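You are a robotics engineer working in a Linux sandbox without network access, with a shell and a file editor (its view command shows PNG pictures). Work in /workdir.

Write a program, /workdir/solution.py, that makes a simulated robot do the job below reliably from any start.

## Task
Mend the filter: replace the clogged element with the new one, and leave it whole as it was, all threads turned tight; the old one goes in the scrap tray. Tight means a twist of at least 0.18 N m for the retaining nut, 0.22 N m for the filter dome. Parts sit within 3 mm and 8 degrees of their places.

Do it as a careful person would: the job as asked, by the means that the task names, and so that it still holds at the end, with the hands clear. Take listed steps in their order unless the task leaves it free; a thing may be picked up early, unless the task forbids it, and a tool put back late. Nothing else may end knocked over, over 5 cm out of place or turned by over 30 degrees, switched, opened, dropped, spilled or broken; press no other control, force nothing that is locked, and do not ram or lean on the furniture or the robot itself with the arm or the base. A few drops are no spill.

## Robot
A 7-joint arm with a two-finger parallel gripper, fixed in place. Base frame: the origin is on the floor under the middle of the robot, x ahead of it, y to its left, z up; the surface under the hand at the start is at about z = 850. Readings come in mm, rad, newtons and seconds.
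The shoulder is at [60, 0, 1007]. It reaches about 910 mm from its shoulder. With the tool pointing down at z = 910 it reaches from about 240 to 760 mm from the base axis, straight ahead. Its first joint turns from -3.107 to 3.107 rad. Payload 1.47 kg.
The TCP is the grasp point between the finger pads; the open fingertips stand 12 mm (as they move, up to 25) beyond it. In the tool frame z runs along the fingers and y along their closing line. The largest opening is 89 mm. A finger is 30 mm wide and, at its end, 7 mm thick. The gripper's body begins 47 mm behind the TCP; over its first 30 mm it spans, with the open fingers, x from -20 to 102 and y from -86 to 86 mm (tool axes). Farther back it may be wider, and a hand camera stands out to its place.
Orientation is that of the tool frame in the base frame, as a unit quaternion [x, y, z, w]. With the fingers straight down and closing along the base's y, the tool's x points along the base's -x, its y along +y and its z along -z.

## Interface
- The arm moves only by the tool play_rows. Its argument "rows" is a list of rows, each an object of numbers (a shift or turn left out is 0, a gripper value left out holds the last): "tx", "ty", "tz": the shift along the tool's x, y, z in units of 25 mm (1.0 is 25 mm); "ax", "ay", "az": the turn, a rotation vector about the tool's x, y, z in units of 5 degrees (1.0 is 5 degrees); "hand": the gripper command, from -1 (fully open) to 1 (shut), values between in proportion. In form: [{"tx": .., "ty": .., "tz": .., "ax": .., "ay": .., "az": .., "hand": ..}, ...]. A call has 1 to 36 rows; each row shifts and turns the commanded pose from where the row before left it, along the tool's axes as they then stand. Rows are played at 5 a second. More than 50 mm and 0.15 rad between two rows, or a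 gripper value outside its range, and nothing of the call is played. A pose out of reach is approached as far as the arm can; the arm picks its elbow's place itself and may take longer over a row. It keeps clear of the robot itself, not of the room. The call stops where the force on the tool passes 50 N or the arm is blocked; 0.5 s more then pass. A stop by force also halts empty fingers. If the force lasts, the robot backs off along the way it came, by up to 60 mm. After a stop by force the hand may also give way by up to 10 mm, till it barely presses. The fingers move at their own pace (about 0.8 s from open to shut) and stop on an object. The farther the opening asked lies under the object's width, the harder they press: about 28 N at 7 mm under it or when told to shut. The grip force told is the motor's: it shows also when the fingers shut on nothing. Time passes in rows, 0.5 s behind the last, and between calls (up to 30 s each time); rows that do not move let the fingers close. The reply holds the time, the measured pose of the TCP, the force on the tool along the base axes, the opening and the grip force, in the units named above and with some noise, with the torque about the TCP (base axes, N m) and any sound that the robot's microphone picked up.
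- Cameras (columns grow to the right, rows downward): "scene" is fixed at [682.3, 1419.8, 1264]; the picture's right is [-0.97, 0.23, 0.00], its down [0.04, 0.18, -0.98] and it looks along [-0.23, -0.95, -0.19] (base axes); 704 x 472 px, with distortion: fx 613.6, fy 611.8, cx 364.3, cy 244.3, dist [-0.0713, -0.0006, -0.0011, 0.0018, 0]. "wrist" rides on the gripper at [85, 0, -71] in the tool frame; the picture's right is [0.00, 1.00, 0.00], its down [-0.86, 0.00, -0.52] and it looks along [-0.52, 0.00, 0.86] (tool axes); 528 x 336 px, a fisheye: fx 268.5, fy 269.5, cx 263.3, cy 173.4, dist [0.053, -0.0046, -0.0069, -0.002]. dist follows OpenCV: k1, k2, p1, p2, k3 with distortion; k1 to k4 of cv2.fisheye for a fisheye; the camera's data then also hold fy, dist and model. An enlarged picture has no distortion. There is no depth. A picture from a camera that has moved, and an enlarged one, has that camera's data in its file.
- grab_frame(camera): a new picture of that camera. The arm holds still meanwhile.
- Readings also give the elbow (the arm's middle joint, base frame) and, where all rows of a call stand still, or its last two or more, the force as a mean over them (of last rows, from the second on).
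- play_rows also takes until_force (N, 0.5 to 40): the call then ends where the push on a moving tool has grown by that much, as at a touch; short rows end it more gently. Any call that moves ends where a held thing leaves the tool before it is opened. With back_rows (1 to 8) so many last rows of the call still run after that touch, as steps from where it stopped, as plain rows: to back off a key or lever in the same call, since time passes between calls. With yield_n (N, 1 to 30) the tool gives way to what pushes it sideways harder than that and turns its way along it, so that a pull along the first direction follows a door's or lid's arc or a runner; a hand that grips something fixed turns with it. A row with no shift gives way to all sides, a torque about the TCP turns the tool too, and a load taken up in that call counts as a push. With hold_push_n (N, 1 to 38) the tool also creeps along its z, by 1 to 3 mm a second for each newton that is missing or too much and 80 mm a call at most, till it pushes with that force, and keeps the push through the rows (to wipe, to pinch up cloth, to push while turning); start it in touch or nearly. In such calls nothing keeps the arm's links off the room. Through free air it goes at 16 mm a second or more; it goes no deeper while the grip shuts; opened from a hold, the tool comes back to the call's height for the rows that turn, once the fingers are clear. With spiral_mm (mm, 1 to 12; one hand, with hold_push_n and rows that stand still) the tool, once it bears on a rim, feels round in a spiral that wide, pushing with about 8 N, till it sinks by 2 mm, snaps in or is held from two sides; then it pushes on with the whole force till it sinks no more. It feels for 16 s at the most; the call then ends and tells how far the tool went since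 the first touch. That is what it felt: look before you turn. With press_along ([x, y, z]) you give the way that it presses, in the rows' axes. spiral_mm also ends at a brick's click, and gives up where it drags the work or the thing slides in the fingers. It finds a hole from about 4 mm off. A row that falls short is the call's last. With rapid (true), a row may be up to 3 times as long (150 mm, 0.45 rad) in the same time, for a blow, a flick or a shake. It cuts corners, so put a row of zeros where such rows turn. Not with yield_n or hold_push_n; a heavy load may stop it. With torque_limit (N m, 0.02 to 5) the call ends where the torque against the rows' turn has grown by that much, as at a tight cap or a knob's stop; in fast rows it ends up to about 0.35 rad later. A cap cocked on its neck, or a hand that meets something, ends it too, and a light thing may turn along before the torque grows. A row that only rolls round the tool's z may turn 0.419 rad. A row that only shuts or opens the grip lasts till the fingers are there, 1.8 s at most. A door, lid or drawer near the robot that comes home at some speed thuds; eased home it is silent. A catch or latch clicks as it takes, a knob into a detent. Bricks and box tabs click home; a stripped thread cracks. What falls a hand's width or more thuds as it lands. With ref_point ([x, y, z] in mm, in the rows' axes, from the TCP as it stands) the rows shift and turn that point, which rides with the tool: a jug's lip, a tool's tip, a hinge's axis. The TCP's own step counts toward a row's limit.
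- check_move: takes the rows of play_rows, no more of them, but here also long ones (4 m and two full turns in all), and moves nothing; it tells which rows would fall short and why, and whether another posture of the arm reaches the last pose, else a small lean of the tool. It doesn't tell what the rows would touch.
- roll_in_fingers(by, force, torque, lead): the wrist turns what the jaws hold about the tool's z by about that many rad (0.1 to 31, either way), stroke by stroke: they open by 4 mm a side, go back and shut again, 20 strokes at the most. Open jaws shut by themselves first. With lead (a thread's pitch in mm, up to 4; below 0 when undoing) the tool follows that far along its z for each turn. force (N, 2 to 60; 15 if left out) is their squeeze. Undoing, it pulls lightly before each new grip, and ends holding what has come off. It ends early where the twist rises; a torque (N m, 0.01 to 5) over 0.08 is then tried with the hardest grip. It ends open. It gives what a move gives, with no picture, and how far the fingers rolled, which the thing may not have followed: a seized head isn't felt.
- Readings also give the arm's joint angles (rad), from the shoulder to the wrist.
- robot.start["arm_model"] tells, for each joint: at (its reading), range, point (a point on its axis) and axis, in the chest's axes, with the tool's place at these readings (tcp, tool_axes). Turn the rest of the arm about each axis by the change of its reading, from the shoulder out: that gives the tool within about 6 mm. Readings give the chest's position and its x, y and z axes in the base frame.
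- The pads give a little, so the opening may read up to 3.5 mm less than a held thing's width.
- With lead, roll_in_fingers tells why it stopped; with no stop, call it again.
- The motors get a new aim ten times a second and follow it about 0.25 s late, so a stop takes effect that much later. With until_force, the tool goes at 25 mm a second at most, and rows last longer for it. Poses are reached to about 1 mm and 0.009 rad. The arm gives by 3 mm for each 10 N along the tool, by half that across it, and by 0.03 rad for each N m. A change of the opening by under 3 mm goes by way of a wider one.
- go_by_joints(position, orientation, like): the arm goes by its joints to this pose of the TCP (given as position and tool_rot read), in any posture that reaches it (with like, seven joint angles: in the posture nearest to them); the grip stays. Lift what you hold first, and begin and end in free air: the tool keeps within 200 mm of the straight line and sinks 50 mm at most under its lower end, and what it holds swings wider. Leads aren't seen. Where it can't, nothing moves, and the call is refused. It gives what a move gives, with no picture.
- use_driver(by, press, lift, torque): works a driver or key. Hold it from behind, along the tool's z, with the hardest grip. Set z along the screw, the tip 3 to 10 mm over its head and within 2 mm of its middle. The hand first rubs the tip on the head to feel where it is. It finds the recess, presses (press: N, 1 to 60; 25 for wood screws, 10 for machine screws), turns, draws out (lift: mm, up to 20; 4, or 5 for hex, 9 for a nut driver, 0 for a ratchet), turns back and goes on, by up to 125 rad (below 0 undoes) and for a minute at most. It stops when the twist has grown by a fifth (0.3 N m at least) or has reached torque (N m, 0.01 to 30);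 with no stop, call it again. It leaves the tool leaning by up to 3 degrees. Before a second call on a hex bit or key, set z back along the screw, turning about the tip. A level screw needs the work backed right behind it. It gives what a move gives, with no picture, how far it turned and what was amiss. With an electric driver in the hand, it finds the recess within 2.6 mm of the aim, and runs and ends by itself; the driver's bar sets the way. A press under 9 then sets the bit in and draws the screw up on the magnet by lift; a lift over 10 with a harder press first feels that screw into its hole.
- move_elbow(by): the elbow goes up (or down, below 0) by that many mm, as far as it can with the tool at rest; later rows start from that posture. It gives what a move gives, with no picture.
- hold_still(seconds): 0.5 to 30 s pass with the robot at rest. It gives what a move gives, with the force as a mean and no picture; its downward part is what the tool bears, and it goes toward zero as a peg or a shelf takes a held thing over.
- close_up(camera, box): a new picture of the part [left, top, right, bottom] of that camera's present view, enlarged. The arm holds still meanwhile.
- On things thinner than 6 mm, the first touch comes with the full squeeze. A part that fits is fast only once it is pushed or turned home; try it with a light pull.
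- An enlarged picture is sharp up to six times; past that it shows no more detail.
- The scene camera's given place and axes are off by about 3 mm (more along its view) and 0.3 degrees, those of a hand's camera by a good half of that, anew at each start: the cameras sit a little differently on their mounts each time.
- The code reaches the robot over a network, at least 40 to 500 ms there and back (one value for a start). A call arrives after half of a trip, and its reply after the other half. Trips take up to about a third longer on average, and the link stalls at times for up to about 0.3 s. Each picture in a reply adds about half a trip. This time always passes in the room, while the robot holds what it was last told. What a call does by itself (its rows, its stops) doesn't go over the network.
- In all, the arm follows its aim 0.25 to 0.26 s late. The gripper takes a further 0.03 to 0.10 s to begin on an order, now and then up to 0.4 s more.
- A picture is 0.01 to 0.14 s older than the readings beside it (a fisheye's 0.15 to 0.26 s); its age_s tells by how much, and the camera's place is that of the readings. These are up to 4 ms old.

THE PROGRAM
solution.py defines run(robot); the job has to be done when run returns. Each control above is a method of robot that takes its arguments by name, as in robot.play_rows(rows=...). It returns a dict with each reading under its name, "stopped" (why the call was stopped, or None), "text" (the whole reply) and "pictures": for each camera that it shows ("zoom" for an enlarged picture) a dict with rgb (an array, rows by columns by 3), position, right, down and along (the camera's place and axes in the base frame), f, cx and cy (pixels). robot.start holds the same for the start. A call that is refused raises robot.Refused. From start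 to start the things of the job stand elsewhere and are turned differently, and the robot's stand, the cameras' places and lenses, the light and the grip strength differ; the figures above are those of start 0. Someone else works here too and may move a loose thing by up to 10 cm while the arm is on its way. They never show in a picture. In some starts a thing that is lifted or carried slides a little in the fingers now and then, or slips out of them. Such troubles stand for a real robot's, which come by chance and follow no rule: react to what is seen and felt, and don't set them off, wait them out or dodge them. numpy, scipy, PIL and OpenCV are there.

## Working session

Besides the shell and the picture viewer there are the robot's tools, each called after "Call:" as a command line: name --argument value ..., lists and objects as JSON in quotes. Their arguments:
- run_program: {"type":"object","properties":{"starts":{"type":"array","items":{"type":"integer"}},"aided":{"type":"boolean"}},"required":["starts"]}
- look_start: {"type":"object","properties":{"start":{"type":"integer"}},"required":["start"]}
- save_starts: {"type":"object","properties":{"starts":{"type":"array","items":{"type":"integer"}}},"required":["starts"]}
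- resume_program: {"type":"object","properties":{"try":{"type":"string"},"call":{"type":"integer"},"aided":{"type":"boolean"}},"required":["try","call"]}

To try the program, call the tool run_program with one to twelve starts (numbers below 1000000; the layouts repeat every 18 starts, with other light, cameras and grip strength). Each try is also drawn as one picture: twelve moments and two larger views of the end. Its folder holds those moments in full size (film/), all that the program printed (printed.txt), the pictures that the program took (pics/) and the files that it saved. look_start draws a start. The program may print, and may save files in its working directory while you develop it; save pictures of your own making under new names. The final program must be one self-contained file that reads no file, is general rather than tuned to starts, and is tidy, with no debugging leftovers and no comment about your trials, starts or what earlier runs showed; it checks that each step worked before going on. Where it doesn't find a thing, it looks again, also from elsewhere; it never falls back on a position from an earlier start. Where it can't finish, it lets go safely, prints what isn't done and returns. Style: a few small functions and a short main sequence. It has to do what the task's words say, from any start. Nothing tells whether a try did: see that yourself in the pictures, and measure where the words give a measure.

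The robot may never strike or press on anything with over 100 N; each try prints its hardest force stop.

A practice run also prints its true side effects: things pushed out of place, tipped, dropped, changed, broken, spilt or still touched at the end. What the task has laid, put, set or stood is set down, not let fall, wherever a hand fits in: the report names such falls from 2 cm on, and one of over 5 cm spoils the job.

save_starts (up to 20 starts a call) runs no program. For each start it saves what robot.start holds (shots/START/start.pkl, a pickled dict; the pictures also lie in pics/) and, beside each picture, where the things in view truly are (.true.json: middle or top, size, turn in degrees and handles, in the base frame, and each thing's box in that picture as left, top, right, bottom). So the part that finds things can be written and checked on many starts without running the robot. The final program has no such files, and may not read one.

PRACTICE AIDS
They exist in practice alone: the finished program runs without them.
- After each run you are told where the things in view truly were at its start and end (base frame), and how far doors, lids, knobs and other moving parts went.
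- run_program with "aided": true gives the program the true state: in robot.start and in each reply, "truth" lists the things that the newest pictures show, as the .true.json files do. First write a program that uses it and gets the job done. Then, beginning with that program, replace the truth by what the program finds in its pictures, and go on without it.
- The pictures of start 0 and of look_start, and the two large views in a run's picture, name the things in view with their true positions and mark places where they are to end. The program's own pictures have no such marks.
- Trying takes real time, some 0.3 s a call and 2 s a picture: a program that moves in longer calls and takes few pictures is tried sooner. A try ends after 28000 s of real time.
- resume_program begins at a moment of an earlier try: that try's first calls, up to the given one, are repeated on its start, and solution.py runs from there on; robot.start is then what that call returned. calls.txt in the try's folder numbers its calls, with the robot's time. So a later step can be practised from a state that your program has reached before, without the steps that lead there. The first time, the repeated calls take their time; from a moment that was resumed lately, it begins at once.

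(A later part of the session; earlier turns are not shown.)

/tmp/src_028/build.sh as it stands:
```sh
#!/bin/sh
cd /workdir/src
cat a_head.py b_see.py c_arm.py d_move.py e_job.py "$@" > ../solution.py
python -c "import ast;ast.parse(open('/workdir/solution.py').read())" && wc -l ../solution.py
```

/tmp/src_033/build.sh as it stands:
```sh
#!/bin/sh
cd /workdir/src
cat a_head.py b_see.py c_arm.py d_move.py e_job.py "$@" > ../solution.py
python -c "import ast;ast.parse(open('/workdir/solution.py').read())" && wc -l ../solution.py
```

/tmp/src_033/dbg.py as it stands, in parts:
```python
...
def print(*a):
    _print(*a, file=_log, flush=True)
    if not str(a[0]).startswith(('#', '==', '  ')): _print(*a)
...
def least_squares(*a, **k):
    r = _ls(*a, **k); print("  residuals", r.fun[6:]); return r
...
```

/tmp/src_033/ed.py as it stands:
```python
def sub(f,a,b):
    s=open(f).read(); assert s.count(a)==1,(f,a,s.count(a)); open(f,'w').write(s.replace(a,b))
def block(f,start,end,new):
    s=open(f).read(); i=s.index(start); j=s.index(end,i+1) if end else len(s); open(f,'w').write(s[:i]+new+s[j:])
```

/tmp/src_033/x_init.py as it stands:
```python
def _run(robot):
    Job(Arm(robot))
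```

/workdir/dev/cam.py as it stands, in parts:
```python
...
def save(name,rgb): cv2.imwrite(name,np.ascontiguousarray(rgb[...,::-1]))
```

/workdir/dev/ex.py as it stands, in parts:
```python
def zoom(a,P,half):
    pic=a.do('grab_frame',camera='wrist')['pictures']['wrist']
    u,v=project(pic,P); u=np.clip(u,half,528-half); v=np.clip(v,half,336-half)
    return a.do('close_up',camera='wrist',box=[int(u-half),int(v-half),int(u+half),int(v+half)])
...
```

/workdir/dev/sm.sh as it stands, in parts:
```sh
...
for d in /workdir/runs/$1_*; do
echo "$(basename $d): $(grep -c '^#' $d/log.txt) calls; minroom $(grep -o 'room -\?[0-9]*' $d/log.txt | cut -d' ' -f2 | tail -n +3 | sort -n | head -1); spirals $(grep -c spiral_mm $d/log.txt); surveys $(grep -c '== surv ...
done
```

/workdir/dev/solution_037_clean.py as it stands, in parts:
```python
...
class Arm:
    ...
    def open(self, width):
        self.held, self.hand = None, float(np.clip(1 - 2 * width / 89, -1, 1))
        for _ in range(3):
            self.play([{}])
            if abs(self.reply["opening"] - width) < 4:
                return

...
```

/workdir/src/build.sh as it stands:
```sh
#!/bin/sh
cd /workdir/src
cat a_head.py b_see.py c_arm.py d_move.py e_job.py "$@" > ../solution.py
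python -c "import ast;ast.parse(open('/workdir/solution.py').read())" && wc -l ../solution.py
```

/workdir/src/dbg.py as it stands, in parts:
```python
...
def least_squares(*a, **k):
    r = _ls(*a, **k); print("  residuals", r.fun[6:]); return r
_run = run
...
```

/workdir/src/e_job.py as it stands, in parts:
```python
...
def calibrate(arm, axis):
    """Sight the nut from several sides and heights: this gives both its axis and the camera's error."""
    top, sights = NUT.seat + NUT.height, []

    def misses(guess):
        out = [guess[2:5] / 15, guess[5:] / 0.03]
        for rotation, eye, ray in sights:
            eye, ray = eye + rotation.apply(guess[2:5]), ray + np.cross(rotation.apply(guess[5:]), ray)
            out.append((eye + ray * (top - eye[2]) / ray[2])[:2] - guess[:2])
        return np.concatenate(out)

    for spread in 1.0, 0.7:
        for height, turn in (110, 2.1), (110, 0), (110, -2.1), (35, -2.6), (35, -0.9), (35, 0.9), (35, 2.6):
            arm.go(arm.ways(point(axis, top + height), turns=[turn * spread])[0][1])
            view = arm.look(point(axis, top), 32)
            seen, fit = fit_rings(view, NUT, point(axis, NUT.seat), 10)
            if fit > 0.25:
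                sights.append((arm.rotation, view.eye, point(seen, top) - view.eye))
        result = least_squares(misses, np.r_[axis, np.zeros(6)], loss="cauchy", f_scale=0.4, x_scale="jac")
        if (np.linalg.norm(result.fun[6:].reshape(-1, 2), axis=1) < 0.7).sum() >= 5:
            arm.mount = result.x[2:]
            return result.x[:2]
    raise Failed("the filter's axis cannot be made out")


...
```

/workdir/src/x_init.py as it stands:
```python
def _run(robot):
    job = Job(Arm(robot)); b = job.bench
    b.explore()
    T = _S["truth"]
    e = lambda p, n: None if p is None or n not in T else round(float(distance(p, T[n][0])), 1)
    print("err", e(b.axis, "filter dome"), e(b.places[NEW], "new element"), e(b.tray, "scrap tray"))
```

```bash
cd /workdir; for s in 207 101 106 108 109; do echo $s; grep -E 'fit_rings|residuals|calibrate|find_filter' runs/038_start$s/log.txt | sed 's/  -> fit_rings retaining nut foot//' | cut -c1-230 | sed 's/^ *\[[^]]*\] d/d/' | tr '\n' ';'; echo; done;  python - <<'EOF'
from PIL import Image
import glob
fs=sorted(glob.glob('/workdir/runs/038_start207/pics/*zoom.png'))[:18]
ims=[Image.open(f).resize((250,250)) for f in fs]
o=Image.new('RGB',(250*6,250*((len(ims)+5)//6)))
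for k,i in enumerate(ims):o.paste(i,(250*(k%6),250*(k//6)))
o.save('/workdir/dev/o.png')
EOF
```

```text
207
d [-7.5  6.9] fit 0.43;d [-7.2 -7.2] fit 0.64;d [-9.3 -6. ] fit 0.68;  -> find_filter [422.7 326. ];d [ 1.8 -0.8] fit 0.66;d [ 1.  -0.6] fit 0.68;d [1.6 0.4] fit 0.74;d [ 1.4 -1. ] fit 0.70;d [ 2.  -0.4] fit 0.71;d [1.2 0.2] fit 0.64;d [ 0.8 -0.6] fit 0.62;  residuals [ 0.47 -0.8  -0.33 -0.6   0.27  0.4   0.07 -1.    0.67 -0.4  -0.13  0.2  -0.53 -0.6 ];d [ 1.6 -0.8] fit 0.62;d [ 1.  -0.8] fit 0.68;d [1.  0.2] fit 0.74;d [ 1.6 -0.6] fit 0.77;d [1.8 0. ] fit 0.67;d [1.6 0.2] fit 0.64;d [ 1.  -0.2] fit 0.63;  residuals [-0.53 -0.8  -1.33 -0.6  -0.73  0.4  -0.93 -1.   -0.33 -0.4  -1.13  0.2  -1.53 -0.6  -0.73 -0.8  -1.33 -0.8  -1.33  0.2  -0.73 -0.6  -0.53 -0.   -0.73  0.2  -1.33 -0.2 ];  File "solution.py", line 596, in calibrate;
101
d [ 7.2 -1.2] fit 0.63;d [ 2.4 -2.7] fit 0.61;  -> find_filter [390.4 289.3];d [-2.2  0.2] fit 0.52;d [-1.  2.] fit 0.55;d [-0.4  0. ] fit 0.58;d [-0.4  0.4] fit 0.48;d [-0.6  1.4] fit 0.51;d [-2.   1.4] fit 0.48;d [-1.6  0.4] fit 0.48;  residuals [-0.84  0.2   0.36  2.    0.96  0.    0.96  0.4   0.76  1.4  -0.64  1.4  -0.24  0.4 ];d [-2.2  1.4] fit 0.46;d [-1.   2.2] fit 0.55;d [0.2 0.6] fit 0.60;d [-0.4  1. ] fit 0.54;d [-1.   1.8] fit 0.49;d [-1.8  1.6] fit 0.48;d [-2.2  0.8] fit 0.47;  residuals [ 0.14 -0.4  -0.07 -0.12 -0.06 -0.14  0.28  0.08  0.04 -0.18 -0.06  0.01 -0.06  0.21  0.13  0.05 -0.06  0.07  0.22 -0.21 -0.02  0.12 -0.18  0.09  0.01  0.04 -0.21  0.16];  -> calibrate [389.21 290.25] MOUNT [-1.412, 0.666, 1.683, 2e-05, -0.00119, -0.0004];
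106
d [7.5 9. ] fit 0.65;d [4.2 6.3] fit 0.64;  -> find_filter [460.2 434.3];d [ 0.4 -3.2] fit 0.59;d [-2.  -2.8] fit 0.61;d [-0.4 -0.8] fit 0.67;d [ 0.4 -2. ] fit 0.65;d [-1.2 -1.8] fit 0.61;d [-0.8 -4. ] fit 0.54;d [ 0.6 -2.6] fit 0.54;  residuals [ 0.4   0.18 -2.    0.58 -0.4   2.58  0.4   1.38 -1.2   1.58 -0.8  -0.62  0.6   0.78];d [-0.2 -3.8] fit 0.54;d [-1.8 -3. ] fit 0.60;d [-1.2 -1. ] fit 0.66;d [-0.8  0.2] fit 0.66;d [-1.6 -2.2] fit 0.56;d [-1.  -4.4] fit 0.57;d [ 0.2 -3.2] fit 0.55;  residuals [-0.22  0.1  -0.13  0.12 -0.11  0.17  0.23 -0.54  0.34  0.04  0.02 -0.46 -0.05 -0.04 -0.06  0.    0.07 -0.08 -0.03  0.11 -0.11  1.44  0.06 -0.06  0.11 -0.99  0.    0.13];  -> calibrate [459.68 431.91] MOUNT [0.515, 0.232, -0.163, -0.00217, 0.00366, 0.00018];
108
d [4.8 4.8] fit 0.62;d [-0.9  4.5] fit 0.61;  -> find_filter [495.1 324.5];d [-1.2  2.6] fit 0.47;d [1.2 2. ] fit 0.49;d [-0.4  0. ] fit 0.54;d [-1.   2.2] fit 0.41;d [-0.2  1.4] fit 0.44;d [0.2 2. ] fit 0.43;d [-0.8  2. ] fit 0.42;  residuals [ 0.16 -0.04  0.08 -0.11  0.2  -0.24 -0.17  0.59 -0.1   0.23  0.01  0.05 -0.19 -0.09];  -> calibrate [494.83 326.14] MOUNT [-2.099, -0.41, 3.412, 0.00023, -0.00324, 0.00017];
109
d [10.8 -6.6] fit 0.70;d [ 3.6 -7.8] fit 0.69;  -> find_filter [495.6 324.2];d [-2.  1.] fit 0.66;d [-1.4  2.6] fit 0.71;d [-0.2  0.8] fit 0.74;d [-0.4 -0.6] fit 0.71;d [0.4 2.6] fit 0.74;d [-2.4  3.2] fit 0.65;d [-2.4  0.8] fit 0.66;  residuals [-2.   -1.53 -1.4   0.07 -0.2  -1.73 -0.4  -3.13  0.4   0.07 -2.4   0.67 -2.4  -1.73];d [-1.6  1. ] fit 0.60;d [-1.   2.6] fit 0.72;d [0.2 1.6] fit 0.76;d [ 0.4 -0.2] fit 0.82;d [0.6 2. ] fit 0.74;d [-1.4  3. ] fit 0.67;d [-3.6  2.2] fit 0.64;  residuals [ 0.01  0.17 -0.31  0.07 -0.11 -0.09  0.48 -0.16 -0.35  0.78 -0.52  0.13  0.21  0.42  0.58 -0.5   0.09  0.07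  0.18  0.03  0.03 -0.43  0.04 -0.3   0.   -0.24 -0.73  0.43];  -> calibrate [494.52 325.64] MOUNT [-0.284, 0.803, -3.075, -0.00041, 0.00412, -0.00039];
```

View /workdir/dev/o.png

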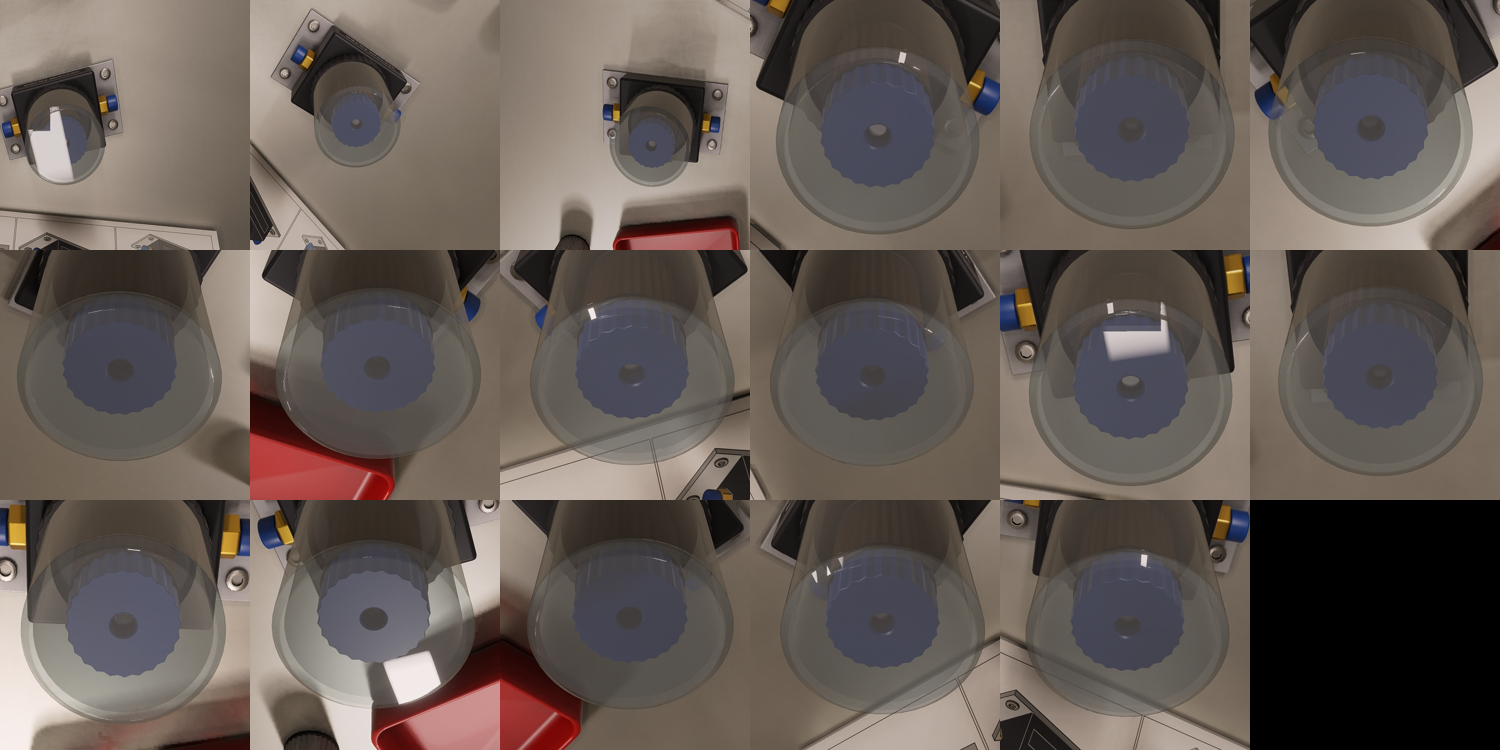

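```bash
cd /workdir/src; cat > /tmp/e.py <<'EOF'
from ed import *
sub('e_job.py','''        result = least_squares(misses, np.r_[axis, np.zeros(6)], loss="cauchy", f_scale=0.4, x_scale="jac")
        if (np.linalg.norm(result.fun[6:].reshape(-1, 2), axis=1) < 0.7).sum() >= 5:
            arm.mount = result.x[2:]
            return result.x[:2]
''','''        guess = np.r_[axis, np.zeros(6)]
        for loss in "linear", "soft_l1", "cauchy":
            guess = least_squares(misses, guess, loss=loss, f_scale=0.4, x_scale=[1] * 5 + [0.005] * 3).x
        if (np.linalg.norm(misses(guess)[6:].reshape(-1, 2), axis=1) < 0.7).sum() >= 5:
            arm.mount = guess[2:]
            return guess[:2]
''')
sub('dbg.py','''print("  residuals", r.fun[6:]); return r''','''k["loss"] == "cauchy" and print("  residuals", r.fun[6:]); return r''')
EOF
PYTHONPATH=. python /tmp/e.py; ./build.sh dbg.py x_init.py
```

```text
1035 ../solution.py
```

Call:
run_program --starts '[207,101,106,109,111,112]' --aided true

```text
start 207: the program ran to its end; ended at 73 s after 38 calls; force stops 0; side effects: none; picture: runs/039_start207/film.png
truly, at the start (base frame, mm): new element middle [383.0, 485.0, 870.0], turned 68.0 degrees; retaining nut middle [424.0, 325.0, 943.0], turned -135.0 degrees; filter dome middle [424.0, 325.0, 922.0], turned -135.0 degrees; clogged element middle [424.0, 325.0, 916.0], turned -135.0 degrees; vac scrap top [302.0, 409.0, 854.0], turned 147.0 degrees; scrap tray middle [302.0, 409.0, 864.0], turned 147.0 degrees
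truly, at the end (base frame, mm): new element middle [383.0, 485.0, 870.0], turned 68.0 degrees; retaining nut middle [424.0, 325.0, 943.0], turned -135.0 degrees; filter dome middle [424.0, 325.0, 922.0], turned -135.0 degrees; clogged element middle [424.0, 325.0, 916.0], turned -135.0 degrees; vac scrap top [302.0, 409.0, 854.0], turned 147.0 degrees; leaflet middle [524.0, 161.0, 983.0], turned -155.0 degrees; scrap tray middle [302.0, 409.0, 864.0], turned 147.0 degrees
err 0.7 2.3 2.5

start 101: the program ran to its end; ended at 64 s after 35 calls; force stops 0; side effects: none; picture: runs/039_start101/film.png
truly, at the start (base frame, mm): new element middle [417.0, 391.0, 870.0], turned -18.0 degrees; retaining nut middle [389.0, 290.0, 943.0], turned -135.0 degrees; filter dome middle [389.0, 290.0, 922.0], turned -135.0 degrees; clogged element middle [389.0, 290.0, 916.0], turned -135.0 degrees; vac scrap top [308.0, 180.0, 854.0], turned -135.0 degrees; leaflet middle [558.0, 90.0, 983.0], turned -148.0 degrees; scrap tray middle [308.0, 180.0, 864.0], turned -135.0 degrees
truly, at the end (base frame, mm): new element middle [417.0, 391.0, 870.0], turned -18.0 degrees; retaining nut middle [389.0, 290.0, 943.0], turned -135.0 degrees; filter dome middle [389.0, 290.0, 922.0], turned -135.0 degrees; clogged element middle [389.0, 290.0, 916.0], turned -135.0 degrees; vac scrap top [308.0, 180.0, 854.0], turned -135.0 degrees; scrap tray middle [308.0, 180.0, 864.0], turned -135.0 degrees; leaflet middle [558.0, 90.0, 983.0], turned -148.0 degrees
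err 0.3 1.7 1.2

start 106: the program ran to its end; ended at 58 s after 34 calls; force stops 0; side effects: none; picture: runs/039_start106/film.png
truly, at the start (base frame, mm): new element middle [446.0, 615.0, 870.0], turned -124.0 degrees; retaining nut middle [460.0, 431.0, 943.0], turned -135.0 degrees; filter dome middle [460.0, 431.0, 922.0], turned -135.0 degrees; clogged element middle [460.0, 431.0, 916.0], turned -135.0 degrees; vac scrap top [331.0, 486.0, 854.0], turned 79.0 degrees
truly, at the end (base frame, mm): new element middle [446.0, 615.0, 870.0], turned -124.0 degrees; retaining nut middle [460.0, 431.0, 943.0], turned -135.0 degrees; filter dome middle [460.0, 431.0, 922.0], turned -135.0 degrees; clogged element middle [460.0, 431.0, 916.0], turned -135.0 degrees; vac scrap top [331.0, 486.0, 854.0], turned 79.0 degrees; leaflet middle [652.0, 329.0, 983.0], turned -148.0 degrees; scrap tray middle [331.0, 486.0, 864.0], turned 79.0 degrees
err 1.0 2.2 2.6

start 109: the program ran to its end; ended at 54 s after 34 calls; force stops 0; side effects: none; picture: runs/039_start109/film.png
truly, at the start (base frame, mm): new element middle [513.0, 539.0, 870.0], turned 96.0 degrees; retaining nut middle [495.0, 325.0, 943.0], turned -135.0 degrees; filter dome middle [495.0, 325.0, 922.0], turned -135.0 degrees; clogged element middle [495.0, 325.0, 916.0], turned -135.0 degrees; vac scrap top [414.0, 216.0, 854.0], turned -135.0 degrees; scrap tray middle [414.0, 216.0, 864.0], turned -135.0 degrees
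truly, at the end (base frame, mm): new element middle [513.0, 539.0, 870.0], turned 96.0 degrees; retaining nut middle [495.0, 325.0, 943.0], turned -135.0 degrees; filter dome middle [495.0, 325.0, 922.0], turned -135.0 degrees; clogged element middle [495.0, 325.0, 916.0], turned -135.0 degrees; vac scrap top [414.0, 216.0, 854.0], turned -135.0 degrees; scrap tray middle [414.0, 216.0, 864.0], turned -135.0 degrees; leaflet middle [642.0, 141.0, 983.0], turned -122.0 degrees
err 0.7 1.3 1.7

start 111: the program ran to its end; ended at 59 s after 35 calls; force stops 0; side effects: none; picture: runs/039_start111/film.png
truly, at the start (base frame, mm): new element middle [602.0, 435.0, 870.0], turned 121.0 degrees; retaining nut middle [601.0, 290.0, 943.0], turned -135.0 degrees; filter dome middle [601.0, 290.0, 922.0], turned -135.0 degrees; clogged element middle [601.0, 290.0, 916.0], turned -135.0 degrees; vac scrap top [477.0, 380.0, 854.0], turned 122.0 degrees; leaflet middle [741.0, 140.0, 983.0], turned -131.0 degrees
truly, at the end (base frame, mm): new element middle [602.0, 435.0, 870.0], turned 121.0 degrees; retaining nut middle [601.0, 290.0, 943.0], turned -135.0 degrees; filter dome middle [601.0, 290.0, 922.0], turned -135.0 degrees; clogged element middle [601.0, 290.0, 916.0], turned -135.0 degrees; vac scrap top [477.0, 380.0, 854.0], turned 122.0 degrees; leaflet middle [741.0, 140.0, 983.0], turned -131.0 degrees; scrap tray middle [477.0, 380.0, 864.0], turned 122.0 degrees
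err 0.2 1.7 8.5

start 112: the program ran to its end; ended at 61 s after 35 calls; force stops 0; side effects: none; picture: runs/039_start112/film.png
truly, at the start (base frame, mm): new element middle [683.0, 319.0, 870.0], turned -7.0 degrees; retaining nut middle [566.0, 255.0, 943.0], turned -135.0 degrees; filter dome middle [566.0, 255.0, 922.0], turned -135.0 degrees; clogged element middle [566.0, 255.0, 916.0], turned -135.0 degrees; vac scrap top [480.0, 381.0, 854.0], turned 34.0 degrees
truly, at the end (base frame, mm): new element middle [683.0, 319.0, 870.0], turned -7.0 degrees; retaining nut middle [566.0, 255.0, 943.0], turned -135.0 degrees; filter dome middle [566.0, 255.0, 922.0], turned -135.0 degrees; clogged element middle [566.0, 255.0, 916.0], turned -135.0 degrees; vac scrap top [480.0, 381.0, 854.0], turned 34.0 degrees; scrap tray middle [480.0, 381.0, 864.0], turned 34.0 degrees; leaflet middle [753.0, 88.0, 983.0], turned -127.0 degrees
err 0.7 0.9 2.5
```

```bash
cd /workdir; grep -h -E 'residuals|-> calibrate' runs/039*/log.txt | cut -c1-150
```

```text
  residuals [ 0.04 -0.03  0.07  0.    0.02 -0.02 -0.51  0.06  0.11  0.08 -0.1  -0.07  0.06 -0.03]
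  -> calibrate [389.2  290.21] MOUNT [-1.195, 0.769, 1.989, 0.00033, -0.00264, -0.00021]
  residuals [-0.08  0.02  0.01  0.23 -0.29  0.26  0.22 -0.16 -0.   -0.02  0.29 -0.22 -0.11 -0.05]
  -> calibrate [459.55 431.93] MOUNT [0.666, 0.878, 0.087, 0.00142, 0.00207, -0.00013]
  residuals [-0.08 -0.23  0.11 -0.19 -0.02  0.04 -0.11 -1.43  0.06  0.14 -0.13  0.08  0.21  0.36]
  -> calibrate [494.53 325.57] MOUNT [-0.125, 0.933, -2.805, 0.00072, 0.00226, -0.00037]
  residuals [ 3.18 -0.14  0.21  0.   -0.01  0.03 -0.28 -0.04  0.02  0.15 -0.08 -0.04  0.05  0.04]
  -> calibrate [601.18 290.1 ] MOUNT [-0.962, 0.193, -0.068, 0.00034, -0.00061, -0.00056]
  residuals [ 0.11 -0.    0.02 -0.01  0.11 -0.06  0.06 -0.27 -0.49 -0.01 -0.08  0.07 -0.01  0.31]
  -> calibrate [565.35 254.89] MOUNT [0.468, -0.311, -1.379, -0.00271, 0.00136, 2e-05]
  residuals [ 0.04 -0.04  0.03 -0.1   0.1  -0.02  0.1   0.05 -0.03 -0.1  -0.18  0.07 -0.09  0.15]
  -> calibrate [424.15 325.64] MOUNT [1.086, -0.099, -3.194, -0.0018, 0.00353, -5e-05]
```

```bash
cd /workdir/src; ./build.sh; awk 'length>120' ../solution.py
```

```text
941 ../solution.py
```

Call:
run_program --starts '[214,215,216,217,225,243,1031,2050,3067,4085,5103,6121]'

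```text
start 214: the program ran to its end; ended at 589 s after 303 calls; force stops 0; side effects: none; picture: runs/040_start214/film.png
truly, at the start (base frame, mm): new element middle [446.0, 615.0, 870.0], turned -124.0 degrees; retaining nut middle [460.0, 431.0, 943.0], turned -135.0 degrees; filter dome middle [460.0, 431.0, 922.0], turned -135.0 degrees; clogged element middle [460.0, 431.0, 916.0], turned -135.0 degrees; vac scrap top [331.0, 486.0, 854.0], turned 79.0 degrees
truly, at the end (base frame, mm): new element middle [460.0, 432.0, 916.0], turned -139.0 degrees; retaining nut middle [460.0, 431.0, 943.0], turned 67.0 degrees; filter dome middle [460.0, 431.0, 922.0], turned 131.0 degrees; clogged element middle [330.0, 490.0, 874.0], turned -121.0 degrees; vac scrap top [331.0, 487.0, 854.0], turned 79.0 degrees; leaflet middle [652.0, 329.0, 983.0], turned -148.0 degrees; scrap tray middle [331.0, 487.0, 864.0], turned 79.0 degrees
The filter is mended.

start 215: the program ran to its end; ended at 599 s after 316 calls; force stops 0; side effects: none; picture: runs/040_start215/film.png
truly, at the start (base frame, mm): new element middle [473.0, 535.0, 870.0], turned 88.0 degrees; retaining nut middle [530.0, 290.0, 943.0], turned -135.0 degrees; filter dome middle [530.0, 290.0, 922.0], turned -135.0 degrees; clogged element middle [530.0, 290.0, 916.0], turned -135.0 degrees; vac scrap top [414.0, 327.0, 854.0], turned 136.0 degrees; scrap tray middle [414.0, 327.0, 864.0], turned 136.0 degrees; leaflet middle [633.0, 117.0, 983.0], turned -116.0 degrees
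truly, at the end (base frame, mm): new element middle [530.0, 290.0, 916.0], turned 45.0 degrees; retaining nut middle [530.0, 290.0, 943.0], turned 84.0 degrees; filter dome middle [530.0, 290.0, 922.0], turned 129.0 degrees; clogged element middle [414.0, 328.0, 874.0], turned -101.0 degrees; vac scrap top [414.0, 327.0, 854.0], turned 136.0 degrees; leaflet middle [633.0, 117.0, 983.0], turned -116.0 degrees; scrap tray middle [414.0, 327.0, 864.0], turned 136.0 degrees
The filter is mended.

start 216: the program ran to its end; ended at 970 s after 476 calls; force stops 0; side effects: none; picture: runs/040_start216/film.png
truly, at the start (base frame, mm): new element middle [459.0, 417.0, 870.0], turned 35.0 degrees; retaining nut middle [495.0, 325.0, 943.0], turned -135.0 degrees; filter dome middle [495.0, 325.0, 922.0], turned -135.0 degrees; clogged element middle [495.0, 325.0, 916.0], turned -135.0 degrees; vac scrap top [414.0, 216.0, 854.0], turned -135.0 degrees; scrap tray middle [414.0, 216.0, 864.0], turned -135.0 degrees; leaflet middle [622.0, 150.0, 983.0], turned -143.0 degrees
truly, at the end (base frame, mm): new element middle [495.0, 326.0, 916.0], turned -37.0 degrees; retaining nut middle [495.0, 325.0, 943.0], turned 69.0 degrees; filter dome middle [495.0, 325.0, 922.0], turned 87.0 degrees; clogged element middle [415.0, 218.0, 874.0], turned -88.0 degrees; vac scrap top [414.0, 216.0, 854.0], turned -135.0 degrees; leaflet middle [622.0, 150.0, 983.0], turned -143.0 degrees; scrap tray middle [414.0, 216.0, 864.0], turned -135.0 degrees
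the retaining nut slipped out
the retaining nut slipped out
the retaining nut slipped out
the retaining nut slipped out
The filter is mended.

start 217: the program ran to its end; ended at 610 s after 312 calls; force stops 0; side effects: none; picture: runs/040_start217/film.png
truly, at the start (base frame, mm): new element middle [513.0, 539.0, 870.0], turned 96.0 degrees; retaining nut middle [495.0, 325.0, 943.0], turned -135.0 degrees; filter dome middle [495.0, 325.0, 922.0], turned -135.0 degrees; clogged element middle [495.0, 325.0, 916.0], turned -135.0 degrees; vac scrap top [414.0, 216.0, 854.0], turned -135.0 degrees; scrap tray middle [414.0, 216.0, 864.0], turned -135.0 degrees
truly, at the end (base frame, mm): new element middle [495.0, 326.0, 916.0], turned 83.0 degrees; retaining nut middle [495.0, 325.0, 943.0], turned -9.0 degrees; filter dome middle [495.0, 325.0, 922.0], turned 107.0 degrees; clogged element middle [416.0, 219.0, 874.0], turned -162.0 degrees; vac scrap top [414.0, 216.0, 854.0], turned -135.0 degrees; scrap tray middle [414.0, 216.0, 864.0], turned -135.0 degrees; leaflet middle [642.0, 142.0, 983.0], turned -122.0 degrees
The filter is mended.

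start 225: the program ran to its end; ended at 552 s after 299 calls; force stops 0; side effects: none; picture: runs/040_start225/film.png
truly, at the start (base frame, mm): new element middle [383.0, 485.0, 870.0], turned 68.0 degrees; retaining nut middle [424.0, 325.0, 943.0], turned -135.0 degrees; filter dome middle [424.0, 325.0, 922.0], turned -135.0 degrees; clogged element middle [424.0, 325.0, 916.0], turned -135.0 degrees; vac scrap top [302.0, 409.0, 854.0], turned 147.0 degrees; scrap tray middle [302.0, 409.0, 864.0], turned 147.0 degrees
truly, at the end (base frame, mm): new element middle [424.0, 325.0, 916.0], turned -93.0 degrees; retaining nut middle [424.0, 325.0, 943.0], turned 44.0 degrees; filter dome middle [424.0, 325.0, 922.0], turned 133.0 degrees; clogged element middle [301.0, 410.0, 874.0], turned -118.0 degrees; vac scrap top [302.0, 409.0, 854.0], turned 147.0 degrees; leaflet middle [524.0, 160.0, 983.0], turned -155.0 degrees; scrap tray middle [302.0, 409.0, 864.0], turned 147.0 degrees
The filter is mended.

start 243: the program ran to its end; ended at 653 s after 296 calls; force stops 0; side effects: none; picture: runs/040_start243/film.png
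truly, at the start (base frame, mm): new element middle [383.0, 485.0, 870.0], turned 68.0 degrees; retaining nut middle [424.0, 325.0, 943.0], turned -135.0 degrees; filter dome middle [424.0, 325.0, 922.0], turned -135.0 degrees; clogged element middle [424.0, 325.0, 916.0], turned -135.0 degrees; vac scrap top [302.0, 409.0, 854.0], turned 147.0 degrees; scrap tray middle [302.0, 409.0, 864.0], turned 147.0 degrees
truly, at the end (base frame, mm): new element middle [424.0, 326.0, 916.0], turned 53.0 degrees; retaining nut middle [424.0, 325.0, 943.0], turned 74.0 degrees; filter dome middle [424.0, 325.0, 922.0], turned 95.0 degrees; clogged element middle [302.0, 409.0, 874.0], turned -118.0 degrees; vac scrap top [302.0, 410.0, 854.0], turned 147.0 degrees; leaflet middle [526.0, 166.0, 983.0], turned -155.0 degrees; scrap tray middle [302.0, 410.0, 864.0], turned 147.0 degrees
The filter is mended.

start 1031: the program ran to its end; ended at 570 s after 297 calls; force stops 0; side effects: none; picture: runs/040_start1031/film.png
truly, at the start (base frame, mm): new element middle [244.0, 415.0, 870.0], turned 132.0 degrees; retaining nut middle [424.0, 325.0, 943.0], turned -135.0 degrees; filter dome middle [424.0, 325.0, 922.0], turned -135.0 degrees; clogged element middle [424.0, 325.0, 916.0], turned -135.0 degrees; vac scrap top [327.0, 350.0, 854.0], turned 135.0 degrees; leaflet middle [574.0, 227.0, 983.0], turned -134.0 degrees
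truly, at the end (base frame, mm): new element middle [424.0, 326.0, 916.0], turned 85.0 degrees; retaining nut middle [424.0, 325.0, 943.0], turned 1.0 degrees; filter dome middle [424.0, 325.0, 922.0], turned 138.0 degrees; clogged element middle [327.0, 351.0, 874.0], turned -124.0 degrees; vac scrap top [327.0, 350.0, 854.0], turned 135.0 degrees; leaflet middle [574.0, 227.0, 983.0], turned -134.0 degrees; scrap tray middle [327.0, 350.0, 864.0], turned 135.0 degrees
The filter is mended.

start 2050: the program ran to its end; ended at 613 s after 299 calls; force stops 0; side effects: none; picture: runs/040_start2050/film.png
truly, at the start (base frame, mm): new element middle [446.0, 615.0, 870.0], turned -124.0 degrees; retaining nut middle [460.0, 431.0, 943.0], turned -135.0 degrees; filter dome middle [460.0, 431.0, 922.0], turned -135.0 degrees; clogged element middle [460.0, 431.0, 916.0], turned -135.0 degrees; vac scrap top [331.0, 487.0, 854.0], turned 79.0 degrees; leaflet middle [652.0, 329.0, 983.0], turned -148.0 degrees; scrap tray middle [331.0, 487.0, 864.0], turned 79.0 degrees
truly, at the end (base frame, mm): new element middle [459.0, 432.0, 916.0], turned -135.0 degrees; retaining nut middle [460.0, 431.0, 943.0], turned 58.0 degrees; filter dome middle [460.0, 431.0, 922.0], turned 123.0 degrees; clogged element middle [331.0, 489.0, 874.0], turned -121.0 degrees; vac scrap top [331.0, 487.0, 854.0], turned 79.0 degrees; leaflet middle [652.0, 329.0, 983.0], turned -148.0 degrees; scrap tray middle [331.0, 487.0, 864.0], turned 79.0 degrees
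The filter is mended.

start 3067: the program ran to its end; ended at 719 s after 325 calls; force stops 0; side effects: none; picture: runs/040_start3067/film.png
truly, at the start (base frame, mm): new element middle [405.0, 364.0, 870.0], turned 27.0 degrees; retaining nut middle [495.0, 325.0, 943.0], turned -135.0 degrees; filter dome middle [495.0, 325.0, 922.0], turned -135.0 degrees; clogged element middle [495.0, 325.0, 916.0], turned -135.0 degrees; vac scrap top [414.0, 216.0, 854.0], turned -135.0 degrees; scrap tray middle [414.0, 216.0, 864.0], turned -135.0 degrees
truly, at the end (base frame, mm): new element middle [495.0, 326.0, 916.0], turned 17.0 degrees; retaining nut middle [495.0, 325.0, 943.0], turned -51.0 degrees; filter dome middle [495.0, 325.0, 922.0], turned 128.0 degrees; clogged element middle [415.0, 218.0, 874.0], turned -140.0 degrees; vac scrap top [414.0, 216.0, 854.0], turned -135.0 degrees; scrap tray middle [414.0, 216.0, 864.0], turned -135.0 degrees; leaflet middle [681.0, 149.0, 983.0], turned -124.0 degrees
The filter is mended.

start 4085: the program ran to its end; ended at 598 s after 302 calls; force stops 0; side effects: none; picture: runs/040_start4085/film.png
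truly, at the start (base frame, mm): new element middle [473.0, 535.0, 870.0], turned 88.0 degrees; retaining nut middle [530.0, 290.0, 943.0], turned -135.0 degrees; filter dome middle [530.0, 290.0, 922.0], turned -135.0 degrees; clogged element middle [530.0, 290.0, 916.0], turned -135.0 degrees; vac scrap top [414.0, 327.0, 854.0], turned 136.0 degrees; scrap tray middle [414.0, 327.0, 864.0], turned 136.0 degrees
truly, at the end (base frame, mm): new element middle [530.0, 290.0, 916.0], turned 45.0 degrees; retaining nut middle [530.0, 290.0, 943.0], turned 83.0 degrees; filter dome middle [530.0, 290.0, 922.0], turned 109.0 degrees; clogged element middle [413.0, 328.0, 874.0], turned -101.0 degrees; vac scrap top [414.0, 327.0, 854.0], turned 136.0 degrees; leaflet middle [633.0, 117.0, 983.0], turned -116.0 degrees; scrap tray middle [414.0, 327.0, 864.0], turned 136.0 degrees
The filter is mended.

start 5103: the program ran to its end; ended at 744 s after 323 calls; force stops 0; side effects: none; picture: runs/040_start5103/film.png
truly, at the start (base frame, mm): new element middle [383.0, 485.0, 870.0], turned 68.0 degrees; retaining nut middle [424.0, 325.0, 943.0], turned -135.0 degrees; filter dome middle [424.0, 325.0, 922.0], turned -135.0 degrees; clogged element middle [424.0, 325.0, 916.0], turned -135.0 degrees; vac scrap top [302.0, 409.0, 854.0], turned 147.0 degrees; scrap tray middle [302.0, 409.0, 864.0], turned 147.0 degrees; leaflet middle [524.0, 161.0, 983.0], turned -155.0 degrees
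truly, at the end (base frame, mm): new element middle [424.0, 325.0, 916.0], turned 53.0 degrees; retaining nut middle [424.0, 325.0, 943.0], turned 38.0 degrees; filter dome middle [424.0, 325.0, 922.0], turned 135.0 degrees; clogged element middle [303.0, 412.0, 874.0], turned -118.0 degrees; vac scrap top [302.0, 409.0, 854.0], turned 147.0 degrees; leaflet middle [524.0, 161.0, 983.0], turned -155.0 degrees; scrap tray middle [302.0, 409.0, 864.0], turned 147.0 degrees
the retaining nut slipped out
The filter is mended.

start 6121: the program ran to its end; ended at 661 s after 315 calls; force stops 0; side effects: none; picture: runs/040_start6121/film.png
truly, at the start (base frame, mm): new element middle [513.0, 539.0, 870.0], turned 96.0 degrees; retaining nut middle [495.0, 325.0, 943.0], turned -135.0 degrees; filter dome middle [495.0, 325.0, 922.0], turned -135.0 degrees; clogged element middle [495.0, 325.0, 916.0], turned -135.0 degrees; vac scrap top [414.0, 216.0, 854.0], turned -135.0 degrees; scrap tray middle [414.0, 216.0, 864.0], turned -135.0 degrees
truly, at the end (base frame, mm): new element middle [495.0, 325.0, 916.0], turned 60.0 degrees; retaining nut middle [495.0, 325.0, 943.0], turned -51.0 degrees; filter dome middle [495.0, 325.0, 922.0], turned 131.0 degrees; clogged element middle [415.0, 218.0, 874.0], turned -162.0 degrees; vac scrap top [414.0, 216.0, 854.0], turned -135.0 degrees; scrap tray middle [414.0, 216.0, 864.0], turned -135.0 degrees; leaflet middle [642.0, 141.0, 983.0], turned -122.0 degrees
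The filter is mended.
```

```bash
cd /workdir; cmp solution.py runs/040_start216/solution.py && cp solution.py dev/solution_040_clean.py; rm -rf /tmp/src_040; cp -r src /tmp/src_040; ls runs/040_start216 runs/040_start216/film; cat runs/040_start216/printed.txt; awk '{printf "%s:%s ", $1, substr($4,1,2)}' runs/040_start216/calls.txt | cut -c1-2600
```

```text
runs/040_start216:
calls.txt
film
film.png
pics
printed.txt
solution.py

runs/040_start216/film:
00_0s.png
01_40s.png
02_79s.png
03_118s.png
04_170s.png
05_242s.png
06_307s.png
07_426s.png
08_590s.png
09_730s.png
10_856s.png
11_970s.png
the retaining nut slipped out
the retaining nut slipped out
the retaining nut slipped out
the retaining nut slipped out
The filter is mended.
1:pl 2:pl 3:go 4:gr 5:go 6:gr 7:go 8:cl 9:gr 10:go 11:cl 12:pl 13:go 14:cl 15:go 16:cl 17:go 18:cl 19:go 20:cl 21:go 22:cl 23:go 24:cl 25:go 26:cl 27:go 28:gr 29:go 30:gr 31:go 32:gr 33:go 34:gr 35:pl 36:go 37:pl 38:pl 39:pl 40:pl 41:pl 42:pl 43:pl 44:pl 45:pl 46:pl 47:pl 48:pl 49:pl 50:pl 51:pl 52:pl 53:pl 54:pl 55:pl 56:pl 57:pl 58:pl 59:pl 60:pl 61:pl 62:pl 63:pl 64:pl 65:pl 66:pl 67:pl 68:go 69:go 70:gr 71:pl 72:pl 73:pl 74:pl 75:pl 76:pl 77:pl 78:go 79:pl 80:pl 81:pl 82:pl 83:pl 84:pl 85:pl 86:pl 87:pl 88:pl 89:pl 90:pl 91:pl 92:pl 93:pl 94:pl 95:pl 96:pl 97:pl 98:pl 99:pl 100:pl 101:pl 102:pl 103:pl 104:pl 105:pl 106:pl 107:pl 108:pl 109:pl 110:pl 111:pl 112:pl 113:pl 114:pl 115:pl 116:pl 117:pl 118:pl 119:pl 120:pl 121:pl 122:pl 123:pl 124:pl 125:pl 126:pl 127:pl 128:pl 129:pl 130:pl 131:pl 132:pl 133:pl 134:go 135:go 136:gr 137:pl 138:pl 139:pl 140:go 141:gr 142:go 143:gr 144:go 145:gr 146:go 147:gr 148:pl 149:go 150:cl 151:pl 152:cl 153:pl 154:pl 155:pl 156:go 157:go 158:gr 159:pl 160:pl 161:pl 162:pl 163:pl 164:pl 165:pl 166:go 167:pl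 168:pl 169:pl 170:pl 171:go 172:gr 173:pl 174:pl 175:pl 176:pl 177:pl 178:pl 179:gr 180:pl 181:go 182:cl 183:pl 184:pl 185:cl 186:pl 187:pl 188:pl 189:go 190:cl 191:pl 192:pl 193:pl 194:pl 195:pl 196:pl 197:pl 198:pl 199:pl 200:pl 201:pl 202:go 203:cl 204:pl 205:go 206:cl 207:pl 208:pl 209:cl 210:pl 211:pl 212:pl 213:go 214:pl 215:pl 216:go 217:gr 218:go 219:go 220:gr 221:go 222:gr 223:go 224:gr 225:pl 226:go 227:cl 228:pl 229:cl 230:pl 231:pl 232:pl 233:go 234:go 235:cl 236:pl 237:pl 238:pl 239:pl 240:pl 241:pl 242:pl 243:pl 244:pl 245:pl 246:pl 247:pl 248:pl 249:pl 250:pl 251:pl 252:pl 253:pl 254:pl 255:pl 256:pl 257:pl 258:pl 259:pl 260:pl 261:go 262:gr 263:pl 264:pl 265:pl 266:pl 267:pl 268:pl 269:pl 270:go 271:cl 272:pl 273:pl 274:cl 275:pl 276:pl 277:pl 278:pl 279:go 280:cl 281:pl 282:pl 283:pl 284:pl 285:pl 286:pl 287:pl 288:pl 289:pl 290:pl 291:pl 292:pl 293:pl 294:pl 295:pl 296:pl 297:pl 298:pl 299:pl 300:pl 301:pl 302:pl 303:pl 304:pl 305:pl 306:pl 307:go 308:gr 309:pl 310:pl 311:pl 312:pl 313:pl 314:pl 315:pl 316:go 317:cl 318:pl 319:pl 320:cl 321:pl 322:pl 323:pl 324:pl 325:pl 326:go 327:gr 328:go 329:gr 330:go 331:gr 332:go 333:gr 334:pl 335:go 336:cl 337:pl 338:cl 339:pl 340:pl 341:pl 342:go 343:pl 344:pl 345:go 346:gr 347:go 348:gr 349:go 350:gr 351:go 352:go 353:gr 354:pl 355:go 356:cl 357:pl 358:pl 359:pl 360:pl 361:cl 362:pl 363:pl 364:pl 365:pl 366:pl 367:go 368:go 369:cl 370:pl 371:pl 372:pl 373:pl 374:pl 375:pl 376:pl 377:pl 378:pl 379:pl 380:pl 381:pl 382:pl 383:pl 384:pl 385:pl 386:pl 387:pl
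```

View /workdir/runs/040_start243/film.png

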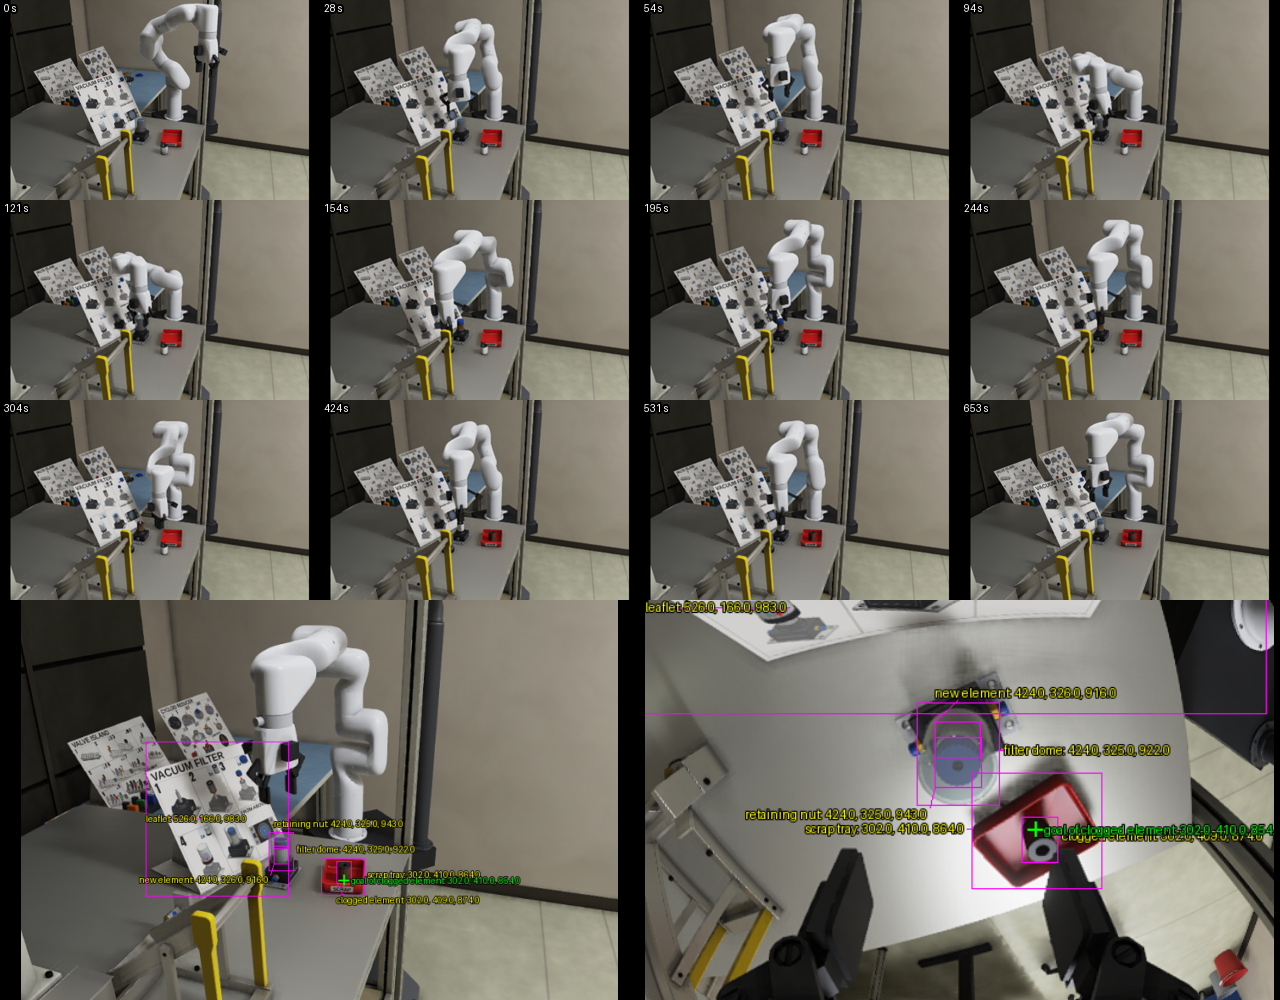

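```bash
cd /workdir/src; ./build.sh dbg.py
```

```text
1029 ../solution.py
```

Call:
run_program --starts '[216,243]' --aided true

```text
start 216: the program ran to its end; ended at 599 s after 296 calls; force stops 0; side effects: vac nut on the floor; picture: runs/041_start216/film.png
truly, at the start (base frame, mm): new element middle [459.0, 417.0, 870.0], turned 35.0 degrees; retaining nut middle [495.0, 325.0, 943.0], turned -135.0 degrees; filter dome middle [495.0, 325.0, 922.0], turned -135.0 degrees; clogged element middle [495.0, 325.0, 916.0], turned -135.0 degrees; vac scrap top [414.0, 216.0, 854.0], turned -135.0 degrees; scrap tray middle [414.0, 216.0, 864.0], turned -135.0 degrees; leaflet middle [622.0, 150.0, 983.0], turned -143.0 degrees
truly, at the end (base frame, mm): new element middle [495.0, 325.0, 916.0], turned 26.0 degrees; retaining nut middle [-1673.0, 519.0, 7.0], turned -174.0 degrees; filter dome middle [353.0, 339.0, 888.0], turned 15.0 degrees; clogged element middle [415.0, 218.0, 874.0], turned -96.0 degrees; vac scrap top [414.0, 216.0, 854.0], turned -135.0 degrees; leaflet middle [622.0, 150.0, 983.0], turned -143.0 degrees; scrap tray middle [414.0, 216.0, 864.0], turned -135.0 degrees
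the retaining nut slipped out
the retaining nut slipped out
the fingers missed the retaining nut
the fingers missed the retaining nut
the fingers missed the retaining nut
the fingers missed the retaining nut
the fingers missed the retaining nut
Stopped: the retaining nut does not go on. Not done: screw the nut on; screw the dome on.

start 243: the program ran to its end; ended at 668 s after 294 calls; force stops 0; side effects: none; picture: runs/041_start243/film.png
truly, at the start (base frame, mm): new element middle [383.0, 485.0, 870.0], turned 68.0 degrees; retaining nut middle [424.0, 325.0, 943.0], turned -135.0 degrees; filter dome middle [424.0, 325.0, 922.0], turned -135.0 degrees; clogged element middle [424.0, 325.0, 916.0], turned -135.0 degrees; vac scrap top [302.0, 409.0, 854.0], turned 147.0 degrees; scrap tray middle [302.0, 409.0, 864.0], turned 147.0 degrees
truly, at the end (base frame, mm): new element middle [424.0, 325.0, 916.0], turned 53.0 degrees; retaining nut middle [424.0, 325.0, 943.0], turned 86.0 degrees; filter dome middle [424.0, 325.0, 922.0], turned 98.0 degrees; clogged element middle [303.0, 410.0, 874.0], turned -118.0 degrees; vac scrap top [302.0, 409.0, 854.0], turned 147.0 degrees; leaflet middle [523.0, 164.0, 983.0], turned -154.0 degrees; scrap tray middle [302.0, 409.0, 864.0], turned 147.0 degrees
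The filter is mended.
```

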